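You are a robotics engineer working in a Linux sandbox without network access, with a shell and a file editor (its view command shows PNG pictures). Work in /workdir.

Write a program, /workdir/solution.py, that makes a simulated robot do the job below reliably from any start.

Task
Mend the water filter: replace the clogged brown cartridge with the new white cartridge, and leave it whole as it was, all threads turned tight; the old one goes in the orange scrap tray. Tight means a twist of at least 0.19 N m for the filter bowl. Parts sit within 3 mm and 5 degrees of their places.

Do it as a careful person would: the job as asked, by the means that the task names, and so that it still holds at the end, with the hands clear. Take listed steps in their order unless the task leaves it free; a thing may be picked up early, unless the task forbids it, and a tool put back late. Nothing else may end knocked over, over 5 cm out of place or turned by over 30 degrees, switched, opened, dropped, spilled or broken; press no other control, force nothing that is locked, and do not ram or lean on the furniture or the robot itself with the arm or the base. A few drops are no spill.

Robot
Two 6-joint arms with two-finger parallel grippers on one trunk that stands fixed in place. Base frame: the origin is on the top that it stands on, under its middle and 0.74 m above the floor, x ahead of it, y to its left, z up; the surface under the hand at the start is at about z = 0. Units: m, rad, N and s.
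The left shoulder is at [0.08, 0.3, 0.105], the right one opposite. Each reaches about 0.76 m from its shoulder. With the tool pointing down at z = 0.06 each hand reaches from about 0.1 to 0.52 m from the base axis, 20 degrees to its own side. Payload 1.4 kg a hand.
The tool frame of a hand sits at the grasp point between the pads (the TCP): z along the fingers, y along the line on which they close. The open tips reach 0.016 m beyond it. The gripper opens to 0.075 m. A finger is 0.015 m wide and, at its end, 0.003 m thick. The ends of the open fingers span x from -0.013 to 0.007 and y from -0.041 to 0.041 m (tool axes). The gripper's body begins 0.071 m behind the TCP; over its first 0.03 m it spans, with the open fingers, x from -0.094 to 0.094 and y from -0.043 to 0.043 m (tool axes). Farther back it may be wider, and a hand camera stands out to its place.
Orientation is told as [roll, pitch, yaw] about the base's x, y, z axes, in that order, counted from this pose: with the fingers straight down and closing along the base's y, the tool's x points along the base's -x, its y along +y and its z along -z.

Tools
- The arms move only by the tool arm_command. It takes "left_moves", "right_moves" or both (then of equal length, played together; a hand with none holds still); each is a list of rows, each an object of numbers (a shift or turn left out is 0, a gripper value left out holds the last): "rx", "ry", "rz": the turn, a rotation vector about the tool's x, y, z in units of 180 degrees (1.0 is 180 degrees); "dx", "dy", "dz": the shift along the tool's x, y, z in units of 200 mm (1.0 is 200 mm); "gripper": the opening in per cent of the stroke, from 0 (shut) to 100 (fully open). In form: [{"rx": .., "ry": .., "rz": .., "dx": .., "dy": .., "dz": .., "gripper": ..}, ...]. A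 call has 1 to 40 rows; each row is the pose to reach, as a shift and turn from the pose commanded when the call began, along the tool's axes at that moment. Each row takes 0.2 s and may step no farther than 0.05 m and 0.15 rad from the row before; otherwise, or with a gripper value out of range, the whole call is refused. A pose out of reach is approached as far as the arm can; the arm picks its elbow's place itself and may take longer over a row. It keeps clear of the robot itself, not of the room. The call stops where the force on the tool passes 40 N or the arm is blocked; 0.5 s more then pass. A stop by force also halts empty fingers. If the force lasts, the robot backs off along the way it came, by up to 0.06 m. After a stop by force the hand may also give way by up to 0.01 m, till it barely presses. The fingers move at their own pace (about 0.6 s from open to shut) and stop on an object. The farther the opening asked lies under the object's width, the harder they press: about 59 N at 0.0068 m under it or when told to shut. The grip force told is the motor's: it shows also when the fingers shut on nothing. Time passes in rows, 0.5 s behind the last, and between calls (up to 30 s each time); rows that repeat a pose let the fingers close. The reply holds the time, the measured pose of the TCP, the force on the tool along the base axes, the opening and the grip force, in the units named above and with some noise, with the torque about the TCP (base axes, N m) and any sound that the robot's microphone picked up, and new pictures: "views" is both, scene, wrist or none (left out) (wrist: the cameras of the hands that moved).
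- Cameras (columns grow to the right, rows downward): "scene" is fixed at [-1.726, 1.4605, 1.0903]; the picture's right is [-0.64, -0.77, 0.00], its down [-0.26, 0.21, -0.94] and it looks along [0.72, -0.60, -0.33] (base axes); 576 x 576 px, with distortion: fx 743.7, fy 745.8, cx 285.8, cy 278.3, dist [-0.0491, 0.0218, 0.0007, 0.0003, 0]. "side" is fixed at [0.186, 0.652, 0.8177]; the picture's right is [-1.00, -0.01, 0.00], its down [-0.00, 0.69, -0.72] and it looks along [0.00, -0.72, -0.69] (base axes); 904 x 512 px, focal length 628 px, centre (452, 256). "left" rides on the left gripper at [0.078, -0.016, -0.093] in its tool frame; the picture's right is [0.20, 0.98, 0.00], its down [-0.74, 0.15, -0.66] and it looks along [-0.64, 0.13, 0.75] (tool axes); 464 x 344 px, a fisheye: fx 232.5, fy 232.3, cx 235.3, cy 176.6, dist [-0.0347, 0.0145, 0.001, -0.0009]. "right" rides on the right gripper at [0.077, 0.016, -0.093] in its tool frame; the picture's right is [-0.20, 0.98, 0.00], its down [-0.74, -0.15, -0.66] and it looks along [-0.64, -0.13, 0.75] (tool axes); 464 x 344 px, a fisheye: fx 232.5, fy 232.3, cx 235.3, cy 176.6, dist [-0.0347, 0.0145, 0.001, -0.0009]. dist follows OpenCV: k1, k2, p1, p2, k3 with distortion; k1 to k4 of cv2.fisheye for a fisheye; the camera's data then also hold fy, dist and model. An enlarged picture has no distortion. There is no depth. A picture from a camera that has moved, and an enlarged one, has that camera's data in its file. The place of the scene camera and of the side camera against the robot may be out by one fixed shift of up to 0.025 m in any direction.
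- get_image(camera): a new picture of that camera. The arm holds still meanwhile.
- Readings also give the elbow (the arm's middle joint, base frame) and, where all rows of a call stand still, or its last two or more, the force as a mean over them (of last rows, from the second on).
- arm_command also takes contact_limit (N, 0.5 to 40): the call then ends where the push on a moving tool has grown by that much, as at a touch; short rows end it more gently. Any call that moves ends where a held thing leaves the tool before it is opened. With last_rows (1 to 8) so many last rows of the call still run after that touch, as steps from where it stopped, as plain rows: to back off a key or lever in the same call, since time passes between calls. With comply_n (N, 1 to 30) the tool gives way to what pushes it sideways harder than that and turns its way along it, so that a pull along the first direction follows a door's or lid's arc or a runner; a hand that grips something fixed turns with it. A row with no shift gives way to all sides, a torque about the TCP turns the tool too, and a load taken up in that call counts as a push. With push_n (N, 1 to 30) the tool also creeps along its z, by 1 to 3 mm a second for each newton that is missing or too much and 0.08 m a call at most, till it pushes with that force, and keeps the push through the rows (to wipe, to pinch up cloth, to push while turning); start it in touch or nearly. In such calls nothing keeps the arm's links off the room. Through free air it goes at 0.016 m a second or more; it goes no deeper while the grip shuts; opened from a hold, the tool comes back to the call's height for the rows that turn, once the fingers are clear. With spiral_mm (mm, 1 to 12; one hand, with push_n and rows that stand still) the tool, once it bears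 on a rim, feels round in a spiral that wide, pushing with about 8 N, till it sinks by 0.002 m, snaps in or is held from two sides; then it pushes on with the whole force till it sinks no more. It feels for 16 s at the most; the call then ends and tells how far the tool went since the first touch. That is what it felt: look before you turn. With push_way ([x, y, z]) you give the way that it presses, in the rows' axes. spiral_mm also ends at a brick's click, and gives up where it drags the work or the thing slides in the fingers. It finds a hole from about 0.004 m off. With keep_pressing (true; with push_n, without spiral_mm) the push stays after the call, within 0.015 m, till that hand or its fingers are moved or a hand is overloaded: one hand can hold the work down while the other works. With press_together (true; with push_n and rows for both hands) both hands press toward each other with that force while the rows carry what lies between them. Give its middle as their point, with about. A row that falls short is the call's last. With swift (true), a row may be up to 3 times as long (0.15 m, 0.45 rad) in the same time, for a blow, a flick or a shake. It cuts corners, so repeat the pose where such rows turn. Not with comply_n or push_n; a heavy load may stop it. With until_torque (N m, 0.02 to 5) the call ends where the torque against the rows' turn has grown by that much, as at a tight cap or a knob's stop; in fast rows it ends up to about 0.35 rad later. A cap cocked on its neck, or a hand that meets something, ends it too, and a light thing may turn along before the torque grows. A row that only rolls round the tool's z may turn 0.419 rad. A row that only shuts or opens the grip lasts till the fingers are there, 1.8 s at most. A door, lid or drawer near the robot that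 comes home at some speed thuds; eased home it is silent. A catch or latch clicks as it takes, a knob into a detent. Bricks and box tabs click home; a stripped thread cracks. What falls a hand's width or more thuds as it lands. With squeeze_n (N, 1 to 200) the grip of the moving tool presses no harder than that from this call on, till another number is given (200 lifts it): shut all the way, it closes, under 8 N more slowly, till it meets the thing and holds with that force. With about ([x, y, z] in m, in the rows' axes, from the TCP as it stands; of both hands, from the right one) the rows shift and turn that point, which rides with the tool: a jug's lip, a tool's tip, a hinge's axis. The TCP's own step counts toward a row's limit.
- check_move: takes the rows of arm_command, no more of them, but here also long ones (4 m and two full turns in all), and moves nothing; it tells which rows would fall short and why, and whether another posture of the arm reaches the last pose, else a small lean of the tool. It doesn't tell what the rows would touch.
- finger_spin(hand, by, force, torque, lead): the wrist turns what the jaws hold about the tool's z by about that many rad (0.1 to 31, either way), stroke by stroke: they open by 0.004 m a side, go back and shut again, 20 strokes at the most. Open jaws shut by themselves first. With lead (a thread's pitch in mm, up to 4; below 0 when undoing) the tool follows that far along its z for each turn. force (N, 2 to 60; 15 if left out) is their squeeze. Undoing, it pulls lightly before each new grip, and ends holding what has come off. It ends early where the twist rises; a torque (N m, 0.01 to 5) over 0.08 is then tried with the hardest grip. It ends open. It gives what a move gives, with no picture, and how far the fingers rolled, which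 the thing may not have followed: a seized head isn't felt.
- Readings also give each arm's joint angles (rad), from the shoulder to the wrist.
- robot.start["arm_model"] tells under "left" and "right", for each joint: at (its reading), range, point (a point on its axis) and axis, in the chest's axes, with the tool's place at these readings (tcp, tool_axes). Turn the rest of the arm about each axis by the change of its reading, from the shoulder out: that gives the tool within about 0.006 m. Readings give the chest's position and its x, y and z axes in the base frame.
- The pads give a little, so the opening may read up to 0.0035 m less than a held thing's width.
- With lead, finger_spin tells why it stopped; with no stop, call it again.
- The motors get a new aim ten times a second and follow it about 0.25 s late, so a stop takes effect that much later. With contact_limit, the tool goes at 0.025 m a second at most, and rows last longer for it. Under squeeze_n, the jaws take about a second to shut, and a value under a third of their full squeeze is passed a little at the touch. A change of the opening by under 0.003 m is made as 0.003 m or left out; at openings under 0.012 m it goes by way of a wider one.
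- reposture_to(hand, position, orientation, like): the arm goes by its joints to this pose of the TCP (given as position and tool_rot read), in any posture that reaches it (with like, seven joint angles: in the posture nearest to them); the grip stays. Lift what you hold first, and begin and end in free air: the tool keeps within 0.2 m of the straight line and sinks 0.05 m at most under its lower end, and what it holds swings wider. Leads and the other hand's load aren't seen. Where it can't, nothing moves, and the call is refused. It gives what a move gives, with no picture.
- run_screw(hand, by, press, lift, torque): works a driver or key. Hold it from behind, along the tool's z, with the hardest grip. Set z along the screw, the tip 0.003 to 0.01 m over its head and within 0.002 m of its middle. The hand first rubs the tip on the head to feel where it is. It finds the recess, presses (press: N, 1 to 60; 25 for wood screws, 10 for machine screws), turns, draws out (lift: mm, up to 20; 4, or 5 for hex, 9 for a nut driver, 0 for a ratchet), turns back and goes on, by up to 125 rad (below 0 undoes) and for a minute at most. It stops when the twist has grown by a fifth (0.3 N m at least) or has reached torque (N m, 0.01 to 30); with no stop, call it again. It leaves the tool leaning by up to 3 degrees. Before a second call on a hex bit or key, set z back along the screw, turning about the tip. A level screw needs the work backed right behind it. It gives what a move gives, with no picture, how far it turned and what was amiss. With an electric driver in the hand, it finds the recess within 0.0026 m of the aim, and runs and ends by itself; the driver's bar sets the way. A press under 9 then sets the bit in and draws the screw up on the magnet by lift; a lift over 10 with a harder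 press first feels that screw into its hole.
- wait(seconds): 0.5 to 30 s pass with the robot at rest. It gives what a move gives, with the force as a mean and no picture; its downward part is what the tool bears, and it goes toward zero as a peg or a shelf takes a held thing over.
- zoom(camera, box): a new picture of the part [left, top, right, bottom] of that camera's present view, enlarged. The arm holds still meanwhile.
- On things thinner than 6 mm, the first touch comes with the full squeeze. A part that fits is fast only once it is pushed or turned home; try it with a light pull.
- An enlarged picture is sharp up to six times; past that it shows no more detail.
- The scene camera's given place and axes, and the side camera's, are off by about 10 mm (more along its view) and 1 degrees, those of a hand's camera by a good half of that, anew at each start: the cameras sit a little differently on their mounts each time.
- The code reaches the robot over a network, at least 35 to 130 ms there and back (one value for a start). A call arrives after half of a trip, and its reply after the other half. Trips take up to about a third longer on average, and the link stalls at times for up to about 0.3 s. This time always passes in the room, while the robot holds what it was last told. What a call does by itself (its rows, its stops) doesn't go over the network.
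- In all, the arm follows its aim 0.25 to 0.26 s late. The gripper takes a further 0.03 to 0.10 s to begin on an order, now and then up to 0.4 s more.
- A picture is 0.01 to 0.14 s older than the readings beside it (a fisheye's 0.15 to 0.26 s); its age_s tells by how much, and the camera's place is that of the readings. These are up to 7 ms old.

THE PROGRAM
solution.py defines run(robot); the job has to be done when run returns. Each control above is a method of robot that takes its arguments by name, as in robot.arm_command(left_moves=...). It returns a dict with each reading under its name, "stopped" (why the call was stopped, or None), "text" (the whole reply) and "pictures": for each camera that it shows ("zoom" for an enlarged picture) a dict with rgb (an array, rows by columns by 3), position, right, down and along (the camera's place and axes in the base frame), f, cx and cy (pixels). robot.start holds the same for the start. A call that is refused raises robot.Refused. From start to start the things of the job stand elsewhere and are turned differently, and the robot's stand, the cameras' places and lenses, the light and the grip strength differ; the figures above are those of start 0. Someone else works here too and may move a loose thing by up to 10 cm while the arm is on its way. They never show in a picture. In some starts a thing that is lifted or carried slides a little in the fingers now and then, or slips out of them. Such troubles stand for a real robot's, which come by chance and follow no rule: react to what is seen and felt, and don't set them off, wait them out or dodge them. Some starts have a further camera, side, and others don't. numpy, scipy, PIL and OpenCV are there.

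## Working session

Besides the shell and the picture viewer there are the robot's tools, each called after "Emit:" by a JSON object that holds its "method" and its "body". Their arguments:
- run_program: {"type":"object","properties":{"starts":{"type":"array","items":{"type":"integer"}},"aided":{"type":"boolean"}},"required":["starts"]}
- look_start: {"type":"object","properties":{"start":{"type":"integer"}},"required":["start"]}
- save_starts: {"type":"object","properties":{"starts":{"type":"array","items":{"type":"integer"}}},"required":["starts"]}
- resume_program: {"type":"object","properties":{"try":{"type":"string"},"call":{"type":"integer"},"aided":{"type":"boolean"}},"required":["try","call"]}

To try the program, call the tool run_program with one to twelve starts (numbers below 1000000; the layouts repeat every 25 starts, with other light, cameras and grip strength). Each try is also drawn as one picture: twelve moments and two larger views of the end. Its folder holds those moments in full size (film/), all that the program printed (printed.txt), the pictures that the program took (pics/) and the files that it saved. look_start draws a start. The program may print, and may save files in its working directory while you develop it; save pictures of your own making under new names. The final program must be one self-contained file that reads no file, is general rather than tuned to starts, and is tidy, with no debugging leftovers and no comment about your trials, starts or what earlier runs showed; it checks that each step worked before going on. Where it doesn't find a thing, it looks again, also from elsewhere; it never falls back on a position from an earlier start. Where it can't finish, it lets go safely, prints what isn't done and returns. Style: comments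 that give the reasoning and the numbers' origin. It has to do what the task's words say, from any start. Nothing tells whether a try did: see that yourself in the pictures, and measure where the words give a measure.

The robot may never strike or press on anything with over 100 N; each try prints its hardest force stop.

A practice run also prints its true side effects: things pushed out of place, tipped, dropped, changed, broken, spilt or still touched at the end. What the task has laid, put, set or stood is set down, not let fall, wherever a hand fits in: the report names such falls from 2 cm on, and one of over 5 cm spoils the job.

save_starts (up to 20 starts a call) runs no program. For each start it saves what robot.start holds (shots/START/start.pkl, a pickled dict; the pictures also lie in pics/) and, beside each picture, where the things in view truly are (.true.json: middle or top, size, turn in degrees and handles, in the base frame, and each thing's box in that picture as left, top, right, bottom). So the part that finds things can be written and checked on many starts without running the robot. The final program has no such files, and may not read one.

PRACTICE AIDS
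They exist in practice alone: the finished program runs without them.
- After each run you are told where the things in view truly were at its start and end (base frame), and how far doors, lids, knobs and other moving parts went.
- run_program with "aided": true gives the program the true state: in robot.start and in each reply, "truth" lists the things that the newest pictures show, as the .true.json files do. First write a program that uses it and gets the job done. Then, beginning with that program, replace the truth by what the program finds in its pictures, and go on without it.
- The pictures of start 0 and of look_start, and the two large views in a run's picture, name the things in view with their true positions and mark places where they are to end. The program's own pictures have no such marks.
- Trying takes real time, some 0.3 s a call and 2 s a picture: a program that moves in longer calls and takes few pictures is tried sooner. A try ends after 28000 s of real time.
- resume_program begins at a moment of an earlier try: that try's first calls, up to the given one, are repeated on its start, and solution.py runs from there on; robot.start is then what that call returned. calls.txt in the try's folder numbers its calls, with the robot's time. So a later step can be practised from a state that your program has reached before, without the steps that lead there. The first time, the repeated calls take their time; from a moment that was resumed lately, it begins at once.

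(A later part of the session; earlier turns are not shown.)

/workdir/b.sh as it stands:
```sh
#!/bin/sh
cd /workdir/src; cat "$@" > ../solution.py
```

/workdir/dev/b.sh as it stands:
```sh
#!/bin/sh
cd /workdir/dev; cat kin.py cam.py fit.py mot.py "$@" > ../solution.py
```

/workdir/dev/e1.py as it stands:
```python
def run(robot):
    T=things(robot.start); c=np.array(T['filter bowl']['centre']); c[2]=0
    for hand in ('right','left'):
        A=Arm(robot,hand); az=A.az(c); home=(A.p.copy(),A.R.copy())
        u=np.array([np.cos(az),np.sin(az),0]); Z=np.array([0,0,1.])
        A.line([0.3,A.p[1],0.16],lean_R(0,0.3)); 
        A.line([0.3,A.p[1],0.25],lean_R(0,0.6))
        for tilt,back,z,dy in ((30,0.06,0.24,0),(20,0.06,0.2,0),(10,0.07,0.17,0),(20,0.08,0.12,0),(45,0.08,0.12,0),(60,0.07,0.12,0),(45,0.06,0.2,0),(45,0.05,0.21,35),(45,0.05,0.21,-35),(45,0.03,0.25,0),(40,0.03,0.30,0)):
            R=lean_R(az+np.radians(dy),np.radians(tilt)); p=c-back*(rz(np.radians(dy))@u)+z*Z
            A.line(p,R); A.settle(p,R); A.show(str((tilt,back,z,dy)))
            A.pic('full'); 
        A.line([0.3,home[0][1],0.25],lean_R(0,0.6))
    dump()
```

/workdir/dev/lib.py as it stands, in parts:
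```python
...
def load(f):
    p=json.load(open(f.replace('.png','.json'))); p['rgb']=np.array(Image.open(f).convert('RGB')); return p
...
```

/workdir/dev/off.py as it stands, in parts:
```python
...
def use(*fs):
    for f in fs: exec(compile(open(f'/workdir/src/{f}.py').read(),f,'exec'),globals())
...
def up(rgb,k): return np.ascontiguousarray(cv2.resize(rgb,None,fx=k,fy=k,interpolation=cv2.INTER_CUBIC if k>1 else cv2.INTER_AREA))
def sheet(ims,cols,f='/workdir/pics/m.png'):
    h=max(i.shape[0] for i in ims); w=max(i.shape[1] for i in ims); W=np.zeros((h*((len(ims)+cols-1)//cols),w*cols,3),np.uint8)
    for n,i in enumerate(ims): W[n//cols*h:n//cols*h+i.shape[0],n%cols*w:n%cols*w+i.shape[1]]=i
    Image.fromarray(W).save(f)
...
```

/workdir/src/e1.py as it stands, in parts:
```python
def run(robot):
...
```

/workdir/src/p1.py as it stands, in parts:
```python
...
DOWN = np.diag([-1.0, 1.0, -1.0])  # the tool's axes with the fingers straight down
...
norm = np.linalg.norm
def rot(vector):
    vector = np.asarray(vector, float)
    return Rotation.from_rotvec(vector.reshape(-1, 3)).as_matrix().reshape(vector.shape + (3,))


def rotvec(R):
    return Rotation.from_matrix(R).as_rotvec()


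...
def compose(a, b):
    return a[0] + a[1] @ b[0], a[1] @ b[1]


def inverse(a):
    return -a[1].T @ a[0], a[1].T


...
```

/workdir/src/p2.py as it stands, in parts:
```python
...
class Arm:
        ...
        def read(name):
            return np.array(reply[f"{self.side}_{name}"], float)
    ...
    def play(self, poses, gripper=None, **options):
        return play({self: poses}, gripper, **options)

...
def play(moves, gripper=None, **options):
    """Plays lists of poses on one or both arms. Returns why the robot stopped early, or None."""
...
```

```bash
cd /workdir && cat src/p2.py src/dev0.py src/e1.py
```

```text
# --------------------------------------------------------------- obstacles
# An obstacle is a function that gives each point's distance from it.

def post(centre, radius, top):
    def distance(X):
        out, over = norm(X[..., :2] - centre[:2], axis=-1) - radius, X[..., 2] - top
        return np.hypot(np.maximum(out, 0), np.maximum(over, 0)) + np.minimum(np.maximum(out, over), 0)
    return distance


def convex(pose, faces):
    """A body bounded by faces (normal, offset) in its own axes."""
    normals = np.array([n for n, _ in faces], float)
    offsets = np.array([d for _, d in faces])
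    return lambda X: ((X - pose[0]) @ pose[1] @ normals.T - offsets).max(-1)


def block(pose, half_x, half_y, top):
    def distance(X):
        local = (X - pose[0]) @ pose[1]
        beyond = np.concatenate([abs(local[..., :2]), local[..., 2:]], -1) - [half_x, half_y, top]
        return norm(np.maximum(beyond, 0), axis=-1) + np.minimum(beyond.max(-1), 0)
    return distance


def rod(a, b, radius):
    def distance(X):
        along = ((X - a) * (b - a)).sum(-1) / ((b - a)**2).sum(-1)
        return norm(X - a - np.clip(along, 0, 1)[..., None] * (b - a), axis=-1) - radius
    return distance


def balls(centres, radii):
    return lambda X: (norm(X[..., None, :] - centres, axis=-1) - radii).min(-1)


def fixtures():
    """The table and the robot's own mast, which leans back from a round foot at the origin."""
    return {"table": lambda X: X[..., 2],
            "mast foot": post(np.zeros(3), 0.048, 0.085),
            "mast": rod(np.array([0, 0, 0.06]), np.array([-0.085, 0, 0.6]), 0.025)}


# The hand as balls (x, y, z, radius) in tool axes, sized from pictures of it and from
# the robot's description. A finger's y counts from its inner face.
FINGER_BALLS = np.array([[1, 2, 10, 7], [-6, 4, -8, 12], [-22, 6, -24, 12], [0, 10, -32, 14],
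                         [-42, 12, -46, 17], [-2, 15, -55, 18], [-70, 12, -66, 15]]) / 1000
PALM_BALLS = np.array([[x, y, -89, 18] for x in (-78, -44, -10) for y in (-32, 0, 32)]
                      + [[-44, 0, -125, 36], [30, 0, -100, 12], [55, 0, -100, 12]]) / 1000
CAMERA_BALL = np.array([0.083, 0.016, -0.099, 0.019])  # on the right hand; mirrored on the left


# -------------------------------------------------------------------- arms

class Arm:
    """One arm: its readings, its shape, and moves that check their own outcome."""

    def __init__(self, robot, side, room):
        self.robot, self.side, self.room = robot, side, room
        self.mirror = np.array([1, 1 if side == "right" else -1, 1])
        self.foot = np.array(robot.start["arm_model"][side]["point"][0]) * [1, 1, 0]
        self.other = None
        self.load = np.zeros((0, 4))  # what the fingers hold, as balls
        self.mount = (np.zeros(3), LEVEL)  # the camera's error on its mount, in tool axes
        self.note(robot.start)
        self.aim = self.pose  # the commanded pose; the soft joints rest a few mm off it

    def note(self, reply):
        def read(name):
            return np.array(reply[f"{self.side}_{name}"], float)
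        self.pose = read("position"), Rotation.from_euler("xyz", read("tool_rot")).as_matrix() @ DOWN
        self.force, self.torque, self.gap = read("ft_force"), read("torque"), float(read("finger_gap"))

    def azimuth(self, point):
        return bearing(point - self.foot)

    def body(self, p, R, gap=None):
        """Balls that cover the arm at these poses: links first, then the hand, fingers and load last."""
        _, room, (shoulder, elbow, knuckle, wrist, back) = solve_arm(self.foot, p, R)
        links = [shoulder + (elbow - shoulder) * t for t in np.linspace(0, 1, 6)]
        links += [elbow + (knuckle - elbow) * t for t in np.linspace(0.2, 1, 5)] + [wrist, wrist - 0.06 * back]
        radii = [0.05] + [0.035] * 4 + [0.045] + [0.03] * 4 + [0.04, 0.036, 0.036]
        finger = FINGER_BALLS + [0, (self.gap if gap is None else gap) / 2, 0, 0]
        hand = np.vstack([PALM_BALLS, CAMERA_BALL * [*self.mirror, 1], finger, finger * [1, -1, 1, 1], self.load])
        centres = p[..., None, :] + hand[:, :3] @ np.swapaxes(R, -1, -2)
        return np.concatenate([np.stack(links, -2), centres], -2), np.r_[radii, hand[:, 3]], room

    def clearance(self, p, R, touching=(), gap=None):
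        """Least distance from anything at each pose, or -1 out of reach.

        The fingers and their load may meet the obstacles named in touching.
        """
        centres, radii, room = self.body(p, R, gap)
        links, grasping = 13, 2 * len(FINGER_BALLS) + len(self.load)
        obstacles = dict(self.room, arm=balls(*self.other.body(*self.other.pose)[:2]))
        least = np.full(room.shape, 1.0)
        for name, distance in obstacles.items():
            part = slice(1, -grasping if name in touching else None)
            least = np.minimum(least, (distance(centres[..., part, :]) - radii[part]).min(-1))
        hand = centres[..., links:, :]
        for own in (post(self.foot, 0.05, 0.14), rod(centres[..., :1, :], centres[..., 5:6, :], 0.03)):
            least = np.minimum(least, (own(hand) - radii[links:]).min(-1))
        return np.where(room > 0.03, least, -1)

    def path_clearance(self, poses, touching=(), gap=None):
        p, R = np.array([a[0] for a in poses]), np.array([a[1] for a in poses])
        return self.clearance(p, R, touching, gap).min()

    def rows(self, poses, gripper=None):
        rows = []
        for pose in poses:
            shift, turn = compose(inverse(self.aim), pose)
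            row = dict(zip(("dx", "dy", "dz", "rx", "ry", "rz"), np.r_[shift / 0.2, rotvec(turn) / np.pi].tolist()))
            rows.append(row if gripper is None else dict(row, gripper=gripper))
        return rows

    def play(self, poses, gripper=None, **options):
        return play({self: poses}, gripper, **options)

    def reaches(self, poses):
        """Asks the robot, since a row that it can't reach falls short without a word."""
        picks = np.unique(np.linspace(0, len(poses) - 1, min(len(poses), 40)).astype(int))
        reply = self.robot.check_move(**{self.side + "_moves": self.rows([poses[k] for k in picks])})
        return "every row is in reach" in reply["text"]

    def line(self, pose, step=0.02, start=None):
        start = start or self.aim
        size = max(norm(pose[0] - start[0]), 0.2 * norm(rotvec(pose[1] @ start[1].T)))
        return between(start, pose, max(1, int(np.ceil(size / step))))

    def grip(self, opening, **options):
        self.play([self.aim], float(np.clip(opening / 0.075, 0, 1) * 100), **options)


def play(moves, gripper=None, **options):
    """Plays lists of poses on one or both arms. Returns why the robot stopped early, or None."""
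    count = max(len(poses) for poses in moves.values())
    for first in range(0, count, 40):
        picks = range(first, min(first + 40, count))
        parts = {arm: [poses[min(k, len(poses) - 1)] for k in picks] for arm, poses in moves.items()}
        robot = next(iter(moves)).robot
        reply = robot.arm_command(**{arm.side + "_moves": arm.rows(poses, gripper) for arm, poses in parts.items()},
                                  **options)
        for arm, poses in parts.items():
            arm.note(reply)
            arm.other.note(reply)
            arm.aim = arm.pose if reply["stopped"] else poses[-1]
        if reply["stopped"]:
            return reply["stopped"]
    return None


def look_pose(arm, azimuth, roll, reach=0.26):
    """A pose high over everything: the leaflet is 0.265 m tall, and z = 0.33 needs this much tilt."""
    return arm.foot + reach * heading(azimuth) + 0.33 * UP, leaning(azimuth, 50 * DEG) @ yawed(roll)


def rise(arm):
    """Poses from the start up to looking height, before anything is known of the table.

    The hand tilts late, unless its reach asks for it sooner, and its camera keeps over one
    spot. So it sweeps little space that it didn't fill at the start.
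    """
    p, R = arm.aim
    azimuth, camera = arm.azimuth(p), CAMERA_BALL[:3] * [1, 0, 1]
    poses, spot = [arm.aim], p + R @ camera
    for z in np.linspace(p[2], 0.33, 16)[1:]:
        tilts = np.linspace(np.interp(z, [0.17, 0.33], [0, 50]), 60, 40) * DEG
        turned = rot(-np.outer(tilts, heading(azimuth + np.pi / 2))) @ R
        places = (spot - turned @ camera) * [1, 1, 0] + z * UP
        k = np.argmax(solve_arm(arm.foot, places, turned)[1] > 0.06)
        poses += arm.line((places[k], turned[k]), 0.025, poses[-1])
    return poses[1:]


# DEV ONLY
import pickle, time
np.set_printoptions(precision=4, suppress=True, linewidth=200)
CALLS=[]; LOG=[]
_play=play
def play(moves, gripper=None, **options):
    r=_play(moves,gripper,**options)
    for a in moves: CALLS.append(dict(side=a.side,aim=a.aim,pose=a.pose,F=a.force,T=a.torque,gap=a.gap,stop=r,n=len(moves[a])))
    return r
def dump(): pickle.dump(dict(calls=CALLS,log=LOG),open('log.pkl','wb'))
def run(robot):
    t0=time.time()
    room=fixtures(); arms=[Arm(robot,s,room) for s in ('left','right')]; arms[0].other,arms[1].other=arms[::-1]
    def snap():
        for a in arms:
            r=robot.get_image(camera=a.side); a.note(r); LOG.append(dict(side=a.side,pose=a.pose,pic=r['pictures'][a.side],gap=a.gap))
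    for a in arms: LOG.append(dict(side=a.side,pose=a.pose,pic=robot.start['pictures'][a.side],gap=a.gap))
    mv={a:rise(a) for a in arms}
    assert all(a.reaches(mv[a]) for a in arms); play(mv)
    st={a:np.array([a.azimuth(a.aim[0]),0,norm((a.aim[0]-a.foot)[:2])]) for a in arms}
    def go(az,roll):
        g=np.array([az*DEG,roll*DEG,0.26]); mv={}
        for a in arms:
            n=int(max(abs(g-st[a])/[.08,.13,.02]))+1
            ps=[look_pose(a,*(st[a]+(g-st[a])*k/n)) for k in range(1,n+1)]
            mv[a]=a.line(ps[0])+ps[1:]; st[a]=g
        ok=[a.reaches(mv[a]) for a in arms]; assert all(ok),(az,roll,ok)
        play(mv)
    go(0,0)
    for az,roll in ((-55,100),(0,100),(55,100),(55,-100),(0,-100),(-55,-100)):
        go(az,roll); snap()
    go(0,0); snap()
    if 'side' in robot.start['pictures'] and abs(robot.start['pictures']['side']['position'][0]-0.186)<0.03:
        a=arms[1]; rng=np.random.default_rng(0); out=[]
        while len(out)<250:
            az=rng.uniform(-.3,.3); p=a.foot+rng.uniform(.12,.3)*heading(np.array(az))+rng.uniform(.03,.3)*UP; R=leaning(az+rng.uniform(-1.4,1.4),rng.uniform(0,1.1))
            c=float(a.clearance(p,R,touching=('table',)))
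            if -0.03<c<0.03:
                t=robot.check_move(right_moves=a.rows([(p,R)]))['text']; out.append((p,R,c,t))
        pickle.dump(out,open('chk.pkl','wb'))
    dump(); print('real',t0,time.time()-t0)
```

```bash
cd /workdir && cat dev/cam.py dev/fit.py dev/off.py
```

```text
import numpy as np, cv2
class Cam:
    def __init__(s,pic):
        s.rgb=pic.get('rgb'); s.p=np.array(pic['position'],float)
        s.R=Rot.from_matrix(np.array([pic['right'],pic['down'],pic['along']],float).T).as_matrix()
        s.f=np.array([pic['f'],pic.get('fy',pic['f'])],float); s.c=np.array([pic['cx'],pic['cy']],float)
        s.model=pic.get('model'); s.k=np.array(pic['dist'],float) if s.model else None
    def local(s,X): return (np.asarray(X,float)-s.p)@s.R
    def pix(s,L):
        x,y,z=L[...,0],L[...,1],L[...,2]; k=s.k
        if s.model=='fisheye':
            r=np.hypot(x,y)+1e-12; t=np.arctan2(r,z); t2=np.minimum(t*t,2.5)
            g=t*(1+t2*(k[0]+t2*(k[1]+t2*(k[2]+t2*k[3]))))/r; a,b=x*g,y*g
        else:
            z=np.maximum(z,1e-3); a,b=x/z,y/z
            if s.model:
                r2=np.minimum(a*a+b*b,4); g=1+r2*(k[0]+r2*(k[1]+r2*k[4]))
                a,b=a*g+2*k[2]*a*b+k[3]*(r2+2*a*a), b*g+k[2]*(r2+2*b*b)+2*k[3]*a*b
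        return np.stack([a,b],-1)*s.f+s.c
    def project(s,X): return s.pix(s.local(X))
    def rays(s,uv):
        m=((np.asarray(uv,float)-s.c)/s.f); sh=m.shape[:-1]; m=m.reshape(-1,2)
        if s.model=='fisheye':
            d=np.hypot(*m.T)+1e-12; t=d.copy(); k=s.k
            for _ in range(8):
                t2=np.minimum(t*t,2.5); t=d/(1+t2*(k[0]+t2*(k[1]+t2*(k[2]+t2*k[3]))))
            L=np.c_[m*(np.sin(t)/d)[:,None],np.cos(t)]
        else:
            if s.model: m=cv2.undistortPoints(m[:,None],np.eye(3),s.k)[:,0]
            L=np.c_[m,np.ones(len(m))]; L/=np.linalg.norm(L,axis=1)[:,None]
        return (L@s.R.T).reshape(*sh,3)
Z=np.array([0,0,1.])
class Shape:
    def __init__(s,solids=(),rings=(),walls=(),lines=()):
        s.solids,s.rings,s.walls,s.lines=list(solids),list(rings),list(walls),list(lines)
    def __add__(s,o): return Shape(s.solids+o.solids,s.rings+o.rings,s.walls+o.walls,s.lines+o.lines)
    def up(s,h): return Shape([(r,a+h,b+h) for r,a,b in s.solids],[(r,z+h) for r,z in s.rings],[(r,a+h,b+h) for r,a,b in s.walls],[(np.add(a,h*Z),np.add(b,h*Z)) for a,b in s.lines])
    def edges(s,eye,step):
        P,T,I=[],[],[]
        d=np.hypot(*eye[:2]); b=np.arctan2(eye[1],eye[0])
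        for k,(r,z) in enumerate(s.rings):
            a=b+np.linspace(-np.pi,np.pi,int(2*np.pi*r/step)+6,endpoint=False)
            P.append(np.c_[r*np.cos(a),r*np.sin(a),0*a+z]); T.append(np.c_[-np.sin(a),np.cos(a),0*a]); I+= [k]*len(a)
        lines=[]
        for k,(r,z0,z1) in enumerate(s.walls):
            if d>r:
                for a in (b+np.arccos(r/d),b-np.arccos(r/d)):
                    lines.append(((r*np.cos(a),r*np.sin(a),z0),(r*np.cos(a),r*np.sin(a),z1),100+k))
        for a,e,k in lines+[(a,e,200+k) for k,(a,e) in enumerate(s.lines)]:
            a,e=np.array(a),np.array(e); L=np.linalg.norm(e-a); n=int(L/step*(1.5 if k<200 else 0.5))+1
            P.append(a+np.outer((np.arange(n)+0.5)/n,e-a)); T.append(np.tile((e-a)/L,(n,1))); I+=[k]*n
        P,T,I=np.vstack(P),np.vstack(T),np.array(I)
        ok=~s.hides(P,eye)
        return P[ok],T[ok],I[ok]
    def hides(s,P,eye):
        D=eye-P; hid=np.zeros(len(P),bool)
        a=(D[:,:2]**2).sum(1)+1e-12; b=(P[:,:2]*D[:,:2]).sum(1); c=(P[:,:2]**2).sum(1); dz=np.where(abs(D[:,2])<1e-9,1e-9,D[:,2])
        for r,z0,z1 in s.solids:
            q=b*b-a*(c-(r-0.0002)**2); w=np.sqrt(np.maximum(q,0))
            u,v=(z0+1e-4-P[:,2])/dz,(z1-1e-4-P[:,2])/dz
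            lo=np.maximum.reduce([(-b-w)/a,np.minimum(u,v),0*a]); hi=np.minimum.reduce([(-b+w)/a,np.maximum(u,v),0*a+1])
            hid|=(q>0)&(hi>lo)
        return hid
def edge_image(C):
    if not hasattr(C,'soft'):
        g=np.log(C.rgb.astype(np.float32)+25); m=g.mean(2,keepdims=True)
        C.soft=cv2.GaussianBlur(m+2*(g-m),(0,0),0.8)
    return C.soft
def profiles(C,uv,n,W):
    t=np.arange(-W-1,W+2); tang=n[:,::-1]*[1,-1]; acc=0
    for o in (-2.5,-0.8,0.8,2.5):
        m=(uv[:,None]+t[None,:,None]*n[:,None]+o*tang[:,None]).astype(np.float32)
        acc=acc+cv2.remap(edge_image(C),m[...,0],m[...,1],cv2.INTER_LINEAR,borderMode=cv2.BORDER_REPLICATE)
    return np.linalg.norm(acc[:,2:]-acc[:,:-2],axis=2)/8
def linearise(shape,C,p,R,pivot,step):
    P,T,I=shape.edges(R.T@(C.p-p),step); X=p+P@R.T; T=T@R.T
    if getattr(C,'hidden',None): ok=~C.hidden(X); X,T,I,P=X[ok],T[ok],I[ok],P[ok]
    uv=C.project(X); h,w=C.rgb.shape[:2]
    ok=(uv>3).all(1)&(uv<[w-4,h-4]).all(1)&(C.local(X)[:,2]>0.01); X,T,uv,I,P=X[ok],T[ok],uv[ok],I[ok],P[ok]
    G=np.stack([(C.project(X+1e-4*e)-uv)/1e-4 for e in np.eye(3)],2)
    t=np.einsum('nij,nj->ni',G,T); L=np.linalg.norm(t,axis=1); n=t[:,::-1]*[1,-1]/L[:,None]
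    g=np.einsum('ni,nij->nj',n,G)
    return uv,n,np.c_[g,np.cross(X-p-R@pivot,g)],L/np.linalg.norm(g,axis=1),I,P
def fit(shape,cams,p,R,sd,pivot=(0,0,0),step=0.003,search=True):
    """sd: prior sigmas (3 shifts, 3 turns), base axes"""
    rng=np.random.default_rng(0); sd=np.maximum(np.array(sd,float),1e-7); pivot=np.array(pivot,float); p=np.array(p,float); tot=np.zeros(6)
    def apply(d):
        nonlocal p,R,tot
        c=p+R@pivot+d[:3]; R=rot(d[3:])@R; p=c-R@pivot; tot=tot+d
    for scale in ((1,0.3) if search else ()):
        Ls=[linearise(shape,C,p,R,pivot,step) for C in cams]
        J=np.vstack([l[2] for l in Ls]); wt=np.concatenate([l[3] for l in Ls])
        if len(J)<15: return None
        spread=np.sqrt(((J*sd*scale)**2).sum(1).mean()); W=int(3.2*spread)+5
        E=np.vstack([profiles(C,l[0],l[1],W) for C,l in zip(cams,Ls) if len(l[0])]); E=E/(E+0.05)
        D=rng.normal(size=(6000,6))*sd*scale; D[0]=0; blur=max(1.,spread/6); sig=0.4*scale
        for it in range(7):
            B=cv2.GaussianBlur(E,(0,0),sigmaX=blur,sigmaY=0.01)-cv2.GaussianBlur(E,(0,0),sigmaX=3*blur+2,sigmaY=0.01)
            B=np.pad(B/(B.std()+1e-9),((0,0),(1,1))); k=np.clip(np.rint(D@J.T).astype(int)+W+1,0,2*W+2)
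            sc=B[np.arange(len(J)),k]@wt/wt.sum()-0.015*(((D+tot)/sd)**2).sum(1)
            best=D[np.argsort(-sc)[:40]]
            D=np.vstack([best,np.repeat(best,30,0)+rng.normal(size=(1200,6))*sd*sig*rng.uniform(0.2,1,(1200,1))]); sig*=0.65; blur=max(1.,blur*0.6)
        apply(best[0])
    for W in (5,4,3,3):
        Ls=[linearise(shape,C,p,R,pivot,step/2) for C in cams]
        J=np.vstack([l[2] for l in Ls]); wt=np.concatenate([l[3] for l in Ls])
        if len(J)<15: return None
        E=np.vstack([profiles(C,l[0],l[1],W) for C,l in zip(cams,Ls) if len(l[0])]); t=np.arange(-W,W+1)
        k=np.argmax(E*np.exp(-0.5*(t/W)**2),1).clip(1,2*W-1); i=np.arange(len(k)); a,b,c=E[i,k-1],E[i,k],E[i,k+1]
        peak=(b>=a)&(b>=c); off=t[k]+np.where(peak,0.5*(a-c)/np.minimum(a-2*b+c,-1e-6),0)
        w0=wt*peak*b*b/(b*b+0.03**2); d=np.zeros(6)
        for _ in range(5):
            w=w0/(1+((off-J@d)/1.0)**2)**2/4
            H=J.T@(J*w[:,None])+np.diag(1/sd**2); d=np.linalg.solve(H,J.T@(w*off)-tot/sd**2)
        apply(d)
    res=off-J@d
    return dict(p=p,R=R,q=float((w0*(abs(res)<1.2)).sum()/wt.sum()),n=len(J),sd=np.sqrt(np.diag(np.linalg.inv(H))),res=res,w=w0,J=J,I=np.concatenate([l[4] for l in Ls]),P=np.vstack([l[5] for l in Ls]),tot=tot)
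def overlay(C,shape,p,R,im=None,k=1,col=(255,255,0)):
    im=up(C.rgb,k) if im is None else im
    for u in linearise(shape,C,p,R,np.zeros(3),0.003)[0]: cv2.circle(im,tuple(np.round(((u+0.5)*k-0.5)*16).astype(int)),12,col,-1,cv2.LINE_AA,4)
    return im
def disc(r,z0,z1,top=True,bottom=True): return Shape([(r,z0,z1)],[(r,z0)]*bottom+[(r,z1)]*top,[(r,z0,z1)])
import sys,json,glob,pickle,time
def use(*fs):
    for f in fs: exec(compile(open(f'/workdir/src/{f}.py').read(),f,'exec'),globals())
def truth(s):
    T={}
    for f in glob.glob(f'/workdir/shots/{s%25}/pics/*.true.json'):
        for t in json.load(open(f))['things']:
            if 'centre' in t: T[t['name']]=(np.array(t['centre'][:2]+[0.]),np.radians(t['yaw']))
    return dict(filter=T['filter bowl'],white=T['white cartridge'],tray=T['orange scrap tray'],leaflet=T['filter leaflet'])
class Fake:
    def __init__(s,n): s.start=pickle.load(open(f'/workdir/shots/{n}/start.pkl','rb'))
from PIL import Image
def up(rgb,k): return np.ascontiguousarray(cv2.resize(rgb,None,fx=k,fy=k,interpolation=cv2.INTER_CUBIC if k>1 else cv2.INTER_AREA))
def sheet(ims,cols,f='/workdir/pics/m.png'):
    h=max(i.shape[0] for i in ims); w=max(i.shape[1] for i in ims); W=np.zeros((h*((len(ims)+cols-1)//cols),w*cols,3),np.uint8)
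    for n,i in enumerate(ims): W[n//cols*h:n//cols*h+i.shape[0],n%cols*w:n%cols*w+i.shape[1]]=i
    Image.fromarray(W).save(f)
import numpy as np
np.set_printoptions(precision=4,suppress=True,linewidth=200)
```

View /workdir/start0/pics/000_side.png

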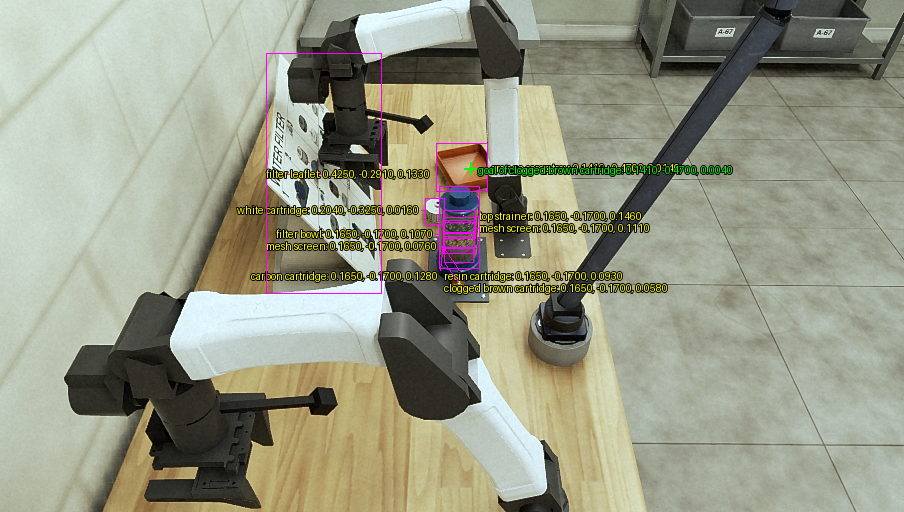

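```bash
cd /workdir && cat dev/lib.py; ls runs; cat dev/t6.py | head -50
```

```text
import pickle,sys,glob,json
from PIL import Image
exec(open('/workdir/dev/kin.py').read()); exec(open('/workdir/dev/cam.py').read())
np.set_printoptions(precision=4,suppress=True,linewidth=200)
def circle(c,r,z,n=90):
    a=np.linspace(0,2*np.pi,n); return np.c_[c[0]+r*np.cos(a),c[1]+r*np.sin(a),np.full(n,z)]
def load(f):
    p=json.load(open(f.replace('.png','.json'))); p['rgb']=np.array(Image.open(f).convert('RGB')); return p
def draw(im,uv,col,k=1): cv2.polylines(im,[np.round(((uv+0.5)*k-0.5)*16).astype(np.int32)],False,col,1,cv2.LINE_AA,4)
def up(rgb,k): return np.ascontiguousarray(cv2.resize(rgb,None,fx=k,fy=k,interpolation=cv2.INTER_CUBIC))
def sheet(ims,cols,f):
    h=max(i.shape[0] for i in ims); w=max(i.shape[1] for i in ims); W=np.zeros((h*((len(ims)+cols-1)//cols),w*cols,3),np.uint8)
    for n,i in enumerate(ims): W[n//cols*h:n//cols*h+i.shape[0],n%cols*w:n%cols*w+i.shape[1]]=i
    Image.fromarray(W).save(f)
003_start19
003_start2
004_start0
005_start6
006_start6
007_start6
008_start6
009_start6
010_start6
011_start6
012_start6
013_start6
014_start0
014_start1
014_start14
014_start18
014_start2
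014_start3
015_start0
015_start2
015_start3
for f in ('lib','fit'): exec(open(f'/workdir/dev/{f}.py').read())
L=pickle.load(open('runs/005_start6/log.pkl','rb'))
def box(a,b,z): 
    P=[(a,b,z),(-a,b,z),(-a,-b,z),(a,-b,z)]; return Shape(lines=[(P[i],P[(i+1)%4]) for i in range(4)])
BASE=disc(.040,.006,.032)+Shape(rings=[(.038,.034)])
BOWL=Shape([(.034,.0345,.0465),(.034,.157,.160),(.018,.162,.18),(.026,.04,.147)],[(.034,.0465),(.034,.157),(.032,.162)],[(.034,.0465,.157)])
ST=disc(.0275,.067,.077)+disc(.0275,.102,.112)+disc(.0275,.137,.147)
S=BASE+BOWL+ST+box(.0525,.084,.006)
ims=[]
for i,l in enumerate(L):
    C=Cam(l['pic'])
    r=fit(S,[C],[0.165,0.03,0],np.eye(3),[.008]*3+[.04,.04,.04],pivot=(0,0,0.1))
    if r is None: print(i,None); continue
    print(i,l['hand'],l['tag'],l['p'],l['q'].round(2),'dp',((r['p']+r['R']@[0,0,.1]-[.165,.03,.1])*1000).round(1),'dR',np.degrees(rotvec(r['R'])).round(1),round(r['q'],2))
    ims.append(overlay(C,S,r['p'],r['R']))
sheet([cv2.resize(i,None,fx=.7,fy=.7) for i in ims],6,'pics/m.png')
```

```bash
cd /workdir && sed -i 's#\[.08,.13,.02\]#[.055,.09,.02]#' src/e1.py && ./b.sh p1.py p2.py dev0.py e1.py && python -c "import ast;ast.parse(open('solution.py').read())"
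```

```text
(no output)
```

Emit:
{"method": "run_program", "body": {"starts": [0]}}

```text
start 0: the program crashed; ended at 11 s after 10 calls; force stops 0; side effects: none; picture: runs/016_start0/film.png
truly, at the start (base frame, m): white cartridge middle [0.204, -0.325, 0.016], turned 175.0 degrees; mesh screen middle [0.165, -0.17, 0.076], turned -90.0 degrees; resin cartridge middle [0.165, -0.17, 0.093], turned -90.0 degrees; mesh screen middle [0.165, -0.17, 0.111], turned -90.0 degrees; carbon cartridge middle [0.165, -0.17, 0.128], turned -90.0 degrees; top strainer middle [0.165, -0.17, 0.146], turned -90.0 degrees; filter bowl middle [0.165, -0.17, 0.107], turned -90.0 degrees; clogged brown cartridge middle [0.165, -0.17, 0.058], turned -90.0 degrees; orange scrap tray top [0.141, -0.47, 0.004], turned -70.0 degrees; filter leaflet middle [0.425, -0.291, 0.133], turned -81.0 degrees; orange scrap tray middle [0.141, -0.47, 0.014], turned -70.0 degrees
truly, at the end (base frame, m): white cartridge middle [0.204, -0.325, 0.016], turned 175.0 degrees; mesh screen middle [0.165, -0.17, 0.076], turned -90.0 degrees; resin cartridge middle [0.165, -0.17, 0.093], turned -90.0 degrees; mesh screen middle [0.165, -0.17, 0.111], turned -90.0 degrees; carbon cartridge middle [0.165, -0.17, 0.128], turned -90.0 degrees; top strainer middle [0.165, -0.17, 0.146], turned -90.0 degrees; filter bowl middle [0.165, -0.17, 0.107], turned -90.0 degrees; clogged brown cartridge middle [0.165, -0.17, 0.058], turned -90.0 degrees; orange scrap tray top [0.141, -0.47, 0.004], turned -70.0 degrees; orange scrap tray middle [0.141, -0.47, 0.014], turned -70.0 degrees; filter leaflet middle [0.425, -0.291, 0.133], turned -81.0 degrees
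Traceback (most recent call last):
  File "solution.py", line 339, in run
    go(az,roll); snap()
                 ~~~~^^
  File "solution.py", line 324, in snap
    r=robot.get_image(camera=a.side); a.note(r); LOG.append(dict(side=a.side,pose=a.pose,pic=r['pictures'][a.side],gap=a.gap))
                                      ~~~~~~^^^
  File "solution.py", line 204, in note
    self.pose = read("position"), Rotation.from_euler("xyz", read("tool_rot")).as_matrix() @ DOWN
                ~~~~^^^^^^^^^^^^
  File "solution.py", line 203, in read
    return np.array(reply[f"{self.side}_{name}"], float)
                    ~~~~~^^^^^^^^^^^^^^^^^^^^^^^
KeyError: 'left_position'
```

```bash
cd /workdir && sed -i 's#r=robot.get_image(camera=a.side); a.note(r);#r=robot.get_image(camera=a.side);#' src/e1.py && cat >> dev/off.py <<'EOF'
class Mock(Fake):
    """perfect kinematics, blank pictures"""
    class Refused(Exception): pass
    def __init__(s,n):
        super().__init__(n); s.t=0; s.calls=0
        s.P={k:(np.array(s.start[k+'_position'],float),Rotation.from_euler('xyz',s.start[k+'_tool_rot']).as_matrix()@DOWN) for k in('left','right')}; s.G={k:.075 for k in s.P}
    def reply(s):
        r=dict(stopped=None,text='',t=s.t,pictures={})
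        for k,(p,R) in s.P.items(): r.update({k+'_position':p,k+'_tool_rot':Rotation.from_matrix(R@DOWN).as_euler('xyz'),k+'_ft_force':[0,0,0],k+'_torque':[0,0,0],k+'_finger_gap':s.G[k]})
        return r
    def arm_command(s,**kw):
        s.calls+=1; n=0
        for k in s.P:
            rows=kw.get(k+'_moves')
            if not rows: continue
            assert len(rows)<=40; a=last=s.P[k]; n=len(rows)
            for r in rows:
                P=compose(a,(np.array([r.get(x,0) for x in('dx','dy','dz')])*.2,rot(np.array([r.get(x,0) for x in('rx','ry','rz')])*np.pi)))
                assert norm(P[0]-last[0])<=.05 and norm(rotvec(P[1]@last[1].T))<=.15,('step',norm(P[0]-last[0]),norm(rotvec(P[1]@last[1].T))); last=P
                if 'gripper' in r: s.G[k]=r['gripper']*.00075
            s.P[k]=last
        s.t+=.2*n+.7
        return s.reply()
    def check_move(s,**kw): return dict(text='every row is in reach')
    def get_image(s,camera): return dict(pictures={camera:s.start['pictures'][camera]},text='')
    def wait(s,seconds): return s.reply()
EOF
./b.sh p1.py p2.py dev0.py e1.py && mkdir -p /tmp/w && cd /tmp/w && python -c "
exec(open('/workdir/dev/off.py').read()); use('p1','p2','dev0','e1')
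for s in (0,2): m=Mock(s); run(m); print(m.t,m.calls)"; head -c 1500 /workdir/runs/016_start0/calls.txt
```

```text
real 1798580725.1605163 1.0351810455322266
41.1 9
real 1798580726.1979198 0.07204580307006836
46.3 9
1 0.1 s check_move
2 0.2 s check_move
3 3.8 s arm_command
4 3.8 s check_move
5 3.9 s check_move
6 5.9 s arm_command
7 6.0 s check_move
8 6.1 s check_move
9 10.9 s arm_command
10 11.0 s get_image
```

Emit:
{"method": "run_program", "body": {"starts": [0,2,3]}}

```text
start 0: the program crashed; ended at 20 s after 23 calls; force stops 0; side effects: none; picture: runs/017_start0/film.png
truly, at the start (base frame, m): white cartridge middle [0.204, -0.325, 0.016], turned 175.0 degrees; mesh screen middle [0.165, -0.17, 0.076], turned -90.0 degrees; resin cartridge middle [0.165, -0.17, 0.093], turned -90.0 degrees; mesh screen middle [0.165, -0.17, 0.111], turned -90.0 degrees; carbon cartridge middle [0.165, -0.17, 0.128], turned -90.0 degrees; top strainer middle [0.165, -0.17, 0.146], turned -90.0 degrees; filter bowl middle [0.165, -0.17, 0.107], turned -90.0 degrees; clogged brown cartridge middle [0.165, -0.17, 0.058], turned -90.0 degrees; orange scrap tray top [0.141, -0.47, 0.004], turned -70.0 degrees; filter leaflet middle [0.425, -0.291, 0.133], turned -81.0 degrees; orange scrap tray middle [0.141, -0.47, 0.014], turned -70.0 degrees
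truly, at the end (base frame, m): white cartridge middle [0.204, -0.325, 0.016], turned 175.0 degrees; mesh screen middle [0.165, -0.17, 0.076], turned -90.0 degrees; resin cartridge middle [0.165, -0.17, 0.093], turned -90.0 degrees; mesh screen middle [0.165, -0.17, 0.111], turned -90.0 degrees; carbon cartridge middle [0.165, -0.17, 0.128], turned -90.0 degrees; top strainer middle [0.165, -0.17, 0.146], turned -90.0 degrees; filter bowl middle [0.165, -0.17, 0.107], turned -90.0 degrees; clogged brown cartridge middle [0.165, -0.17, 0.058], turned -90.0 degrees; orange scrap tray top [0.141, -0.47, 0.004], turned -70.0 degrees; filter leaflet middle [0.425, -0.291, 0.133], turned -81.0 degrees
Traceback (most recent call last):
  File "solution.py", line 339, in run
    go(az,roll); snap()
    ~~^^^^^^^^^
  File "solution.py", line 335, in go
    ok=[a.reaches(mv[a]) for a in arms]; assert all(ok),(az,roll,ok)
                                                ~~~^^^^
AssertionError: (55, -100, [False, False])

start 2: the program crashed; ended at 25 s after 23 calls; force stops 0; side effects: none; picture: runs/017_start2/film.png
truly, at the start (base frame, m): white cartridge middle [0.351, -0.107, 0.016], turned -36.0 degrees; mesh screen middle [0.4, -0.279, 0.076], turned 135.0 degrees; resin cartridge middle [0.4, -0.279, 0.093], turned 135.0 degrees; mesh screen middle [0.4, -0.279, 0.111], turned 135.0 degrees; carbon cartridge middle [0.4, -0.279, 0.128], turned 135.0 degrees; top strainer middle [0.4, -0.279, 0.146], turned 135.0 degrees; filter bowl middle [0.4, -0.279, 0.107], turned 135.0 degrees; clogged brown cartridge middle [0.4, -0.279, 0.058], turned 135.0 degrees; orange scrap tray top [0.161, -0.018, 0.004], turned 130.0 degrees; filter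 leaflet middle [0.307, -0.521, 0.133], turned 154.0 degrees; orange scrap tray middle [0.161, -0.018, 0.014], turned 130.0 degrees
truly, at the end (base frame, m): white cartridge middle [0.351, -0.107, 0.016], turned -36.0 degrees; mesh screen middle [0.4, -0.279, 0.076], turned 135.0 degrees; resin cartridge middle [0.4, -0.279, 0.093], turned 135.0 degrees; mesh screen middle [0.4, -0.279, 0.111], turned 135.0 degrees; carbon cartridge middle [0.4, -0.279, 0.128], turned 135.0 degrees; top strainer middle [0.4, -0.279, 0.146], turned 135.0 degrees; filter bowl middle [0.4, -0.279, 0.107], turned 135.0 degrees; clogged brown cartridge middle [0.4, -0.279, 0.058], turned 135.0 degrees; orange scrap tray top [0.161, -0.018, 0.004], turned 130.0 degrees; orange scrap tray middle [0.161, -0.018, 0.014], turned 130.0 degrees
Traceback (most recent call last):
  File "solution.py", line 339, in run
    go(az,roll); snap()
    ~~^^^^^^^^^
  File "solution.py", line 335, in go
    ok=[a.reaches(mv[a]) for a in arms]; assert all(ok),(az,roll,ok)
                                                ~~~^^^^
AssertionError: (55, -100, [False, False])

start 3: the program crashed; ended at 19 s after 23 calls; force stops 0; side effects: none; picture: runs/017_start3/film.png
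truly, at the start (base frame, m): white cartridge middle [0.021, 0.09, 0.016], turned 175.0 degrees; mesh screen middle [0.165, 0.23, 0.076], turned -90.0 degrees; resin cartridge middle [0.165, 0.229, 0.093], turned -91.0 degrees; mesh screen middle [0.166, 0.229, 0.111], turned -91.0 degrees; carbon cartridge middle [0.166, 0.228, 0.128], turned -94.0 degrees; top strainer middle [0.166, 0.229, 0.146], turned -93.0 degrees; filter bowl middle [0.165, 0.23, 0.107], turned -87.0 degrees; clogged brown cartridge middle [0.165, 0.23, 0.058], turned -90.0 degrees; filter leaflet middle [0.417, 0.342, 0.133], turned -70.0 degrees; orange scrap tray middle [0.219, -0.097, 0.014], turned -112.0 degrees
truly, at the end (base frame, m): white cartridge middle [0.021, 0.09, 0.016], turned 175.0 degrees; mesh screen middle [0.165, 0.23, 0.076], turned -90.0 degrees; resin cartridge middle [0.165, 0.229, 0.093], turned -91.0 degrees; mesh screen middle [0.166, 0.229, 0.111], turned -91.0 degrees; carbon cartridge middle [0.166, 0.228, 0.128], turned -94.0 degrees; top strainer middle [0.166, 0.229, 0.146], turned -93.0 degrees; filter bowl middle [0.165, 0.23, 0.107], turned -87.0 degrees; clogged brown cartridge middle [0.165, 0.23, 0.058], turned -90.0 degrees; orange scrap tray top [0.219, -0.097, 0.004], turned -112.0 degrees; orange scrap tray middle [0.219, -0.097, 0.014], turned -112.0 degrees; filter leaflet middle [0.417, 0.342, 0.133], turned -70.0 degrees
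Traceback (most recent call last):
  File "solution.py", line 339, in run
    go(az,roll); snap()
    ~~^^^^^^^^^
  File "solution.py", line 335, in go
    ok=[a.reaches(mv[a]) for a in arms]; assert all(ok),(az,roll,ok)
                                                ~~~^^^^
AssertionError: (55, -100, [False, False])
```

```bash
cd /workdir && cat runs/017_start0/calls.txt | tail -8 && cat > src/e2.py <<'EOF'
def run(robot):
    for rows in ([dict(rz=-k/20) for k in range(1,23)], [dict(rz=(-k/20+1)%2-1) for k in range(1,23)], [dict(rz=-k/20) for k in range(1,19)]):
        print(robot.check_move(right_moves=rows)['text'][:400])
    print([k for k in robot.start])
EOF
./b.sh p1.py p2.py dev0.py e2.py
```

```text
16 15.6 s get_image
17 15.7 s check_move
18 15.8 s check_move
19 20.0 s arm_command
20 20.1 s get_image
21 20.2 s get_image
22 20.3 s check_move
23 20.4 s check_move
```

Emit:
{"method": "resume_program", "body": {"try": "017_start0", "call": 19}}

```text
start 0: the program ran to its end; ended at 20 s after 3 calls; force stops 0; side effects: none; picture: runs/018_start0/film.png
truly, at the start (base frame, m): white cartridge middle [0.204, -0.325, 0.016], turned 175.0 degrees; mesh screen middle [0.165, -0.17, 0.076], turned -90.0 degrees; resin cartridge middle [0.165, -0.17, 0.093], turned -90.0 degrees; mesh screen middle [0.165, -0.17, 0.111], turned -90.0 degrees; carbon cartridge middle [0.165, -0.17, 0.128], turned -90.0 degrees; top strainer middle [0.165, -0.17, 0.146], turned -90.0 degrees; filter bowl middle [0.165, -0.17, 0.107], turned -90.0 degrees; clogged brown cartridge middle [0.165, -0.17, 0.058], turned -90.0 degrees; orange scrap tray top [0.141, -0.47, 0.004], turned -70.0 degrees; filter leaflet middle [0.425, -0.291, 0.133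], turned -81.0 degrees; orange scrap tray middle [0.141, -0.47, 0.014], turned -70.0 degrees
truly, at the end (base frame, m): white cartridge middle [0.204, -0.325, 0.016], turned 175.0 degrees; mesh screen middle [0.165, -0.17, 0.076], turned -90.0 degrees; resin cartridge middle [0.165, -0.17, 0.093], turned -90.0 degrees; mesh screen middle [0.165, -0.17, 0.111], turned -90.0 degrees; carbon cartridge middle [0.165, -0.17, 0.128], turned -90.0 degrees; top strainer middle [0.165, -0.17, 0.146], turned -90.0 degrees; filter bowl middle [0.165, -0.17, 0.107], turned -90.0 degrees; clogged brown cartridge middle [0.165, -0.17, 0.058], turned -90.0 degrees; orange scrap tray top [0.141, -0.47, 0.004], turned -70.0 degrees; filter leaflet middle [0.425, -0.291, 0.133], turned -81.0 degrees
every row is in reach
right hand would fall short: row 21, 22 (row 21: joint 6 at its end (1 is at the shoulder); short by 0.001 m and 2.478 rad; another posture of the arm reaches the last pose)
every row is in reach
['stopped', 'text', 't', 'left_position', 'left_tool_rot', 'left_ft_force', 'left_torque', 'left_finger_gap', 'left_gripper_force', 'left_joint angles', 'left_elbow', 'right_position', 'right_tool_rot', 'right_ft_force', 'right_torque', 'right_finger_gap', 'right_gripper_force', 'right_joint angles', 'right_elbow', "left joints allow a turn about the tool's z of", "right joints allow a turn about the tool's z of", 'chest position', 'chest axes', 'pictures', 'arm_model']
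```

```bash
cd /workdir && python - <<'EOF'
s=open('src/p2.py').read()
old=s[s.index("    def rows(self"):s.index("    def play(self")]
new='''    def rows(self, poses, gripper=None):
        rows, last = [], np.zeros(3)
        for pose in poses:
            shift, turn = compose(inverse(self.aim), pose)
            turn = rotvec(turn)
            # Past half a turn the vector has to go on growing, or the wrist would go back the other way.
            last = min(turn, turn * (1 - 2 * np.pi / (norm(turn) + 1e-9)), key=lambda v: norm(v - last) + 1e-6 * norm(v))
            row = dict(zip(("dx", "dy", "dz", "rx", "ry", "rz"), np.r_[shift / 0.2, last / np.pi].tolist()))
            rows.append(row if gripper is None else dict(row, gripper=gripper))
        return rows

'''
open('src/p2.py','w').write(s.replace(old,new))
EOF
./b.sh p1.py p2.py dev0.py e1.py && cd /tmp/w && python -c "
exec(open('/workdir/dev/off.py').read()); use('p1','p2','dev0','e1')
for s in (0,2): m=Mock(s); run(m); print(m.t,m.calls)"
```

```text
real 1798580826.2662117 1.0503580570220947
41.1 9
real 1798580827.318246 0.07965421676635742
46.3 9
```

Emit:
{"method": "run_program", "body": {"starts": [0]}}

```text
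start 0: the program ran to its end; ended at 66 s after 291 calls; force stops 0; side effects: none; picture: runs/019_start0/film.png
truly, at the start (base frame, m): white cartridge middle [0.204, -0.325, 0.016], turned 175.0 degrees; mesh screen middle [0.165, -0.17, 0.076], turned -90.0 degrees; resin cartridge middle [0.165, -0.17, 0.093], turned -90.0 degrees; mesh screen middle [0.165, -0.17, 0.111], turned -90.0 degrees; carbon cartridge middle [0.165, -0.17, 0.128], turned -90.0 degrees; top strainer middle [0.165, -0.17, 0.146], turned -90.0 degrees; filter bowl middle [0.165, -0.17, 0.107], turned -90.0 degrees; clogged brown cartridge middle [0.165, -0.17, 0.058], turned -90.0 degrees; orange scrap tray top [0.141, -0.47, 0.004], turned -70.0 degrees; filter leaflet middle [0.425, -0.291, 0.133], turned -81.0 degrees; orange scrap tray middle [0.141, -0.47, 0.014], turned -70.0 degrees
truly, at the end (base frame, m): white cartridge middle [0.204, -0.325, 0.016], turned 175.0 degrees; mesh screen middle [0.165, -0.17, 0.076], turned -90.0 degrees; resin cartridge middle [0.165, -0.17, 0.093], turned -90.0 degrees; mesh screen middle [0.165, -0.17, 0.111], turned -90.0 degrees; carbon cartridge middle [0.165, -0.17, 0.128], turned -90.0 degrees; top strainer middle [0.165, -0.17, 0.146], turned -90.0 degrees; filter bowl middle [0.165, -0.17, 0.107], turned -90.0 degrees; clogged brown cartridge middle [0.165, -0.17, 0.058], turned -90.0 degrees; orange scrap tray top [0.141, -0.47, 0.004], turned -70.0 degrees; filter leaflet middle [0.425, -0.291, 0.133], turned -81.0 degrees; orange scrap tray middle [0.141, -0.47, 0.014], turned -70.0 degrees
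real 1798580839.8609054 60.44037437438965
```

```bash
cd /workdir && cat > dev/t13.py <<'EOF'
exec(open('/workdir/dev/off.py').read()); use('p1','p2')
L=pickle.load(open('/workdir/runs/019_start0/log.pkl','rb'))
sheet([up(l['pic']['rgb'][::-1,::-1],.7) for l in L['log']],4)
C=pickle.load(open('/workdir/runs/019_start0/chk.pkl','rb'))
import re,collections
c=np.array([x[2] for x in C]); ok=np.array(['every row' in x[3] for x in C])
for a in np.arange(-.03,.03,.005): m=(c>=a)&(c<a+.005); print(round(a,3),m.sum(),ok[m].sum())
print(collections.Counter(re.sub(r'[\d.]+','#',x[3])[:150] for x in C).most_common(6))
EOF
python dev/t13.py
```

```text
-0.03 9 0
-0.025 13 0
-0.02 10 1
-0.015 14 2
-0.01 12 0
-0.005 17 7
0.0 24 10
0.005 30 19
0.01 34 24
0.015 35 29
0.02 34 32
0.025 18 18
[('every row is in reach', 142), ("right hand would fall short: row # (row #: the arm would meet the robot's body; short by # m and # rad; no clear posture reaches the last pose from he", 100), ("right hand would fall short: row # (row #: the arm would meet the robot's body; short by # m and # rad; another posture of the arm reaches the last po", 8)]
```

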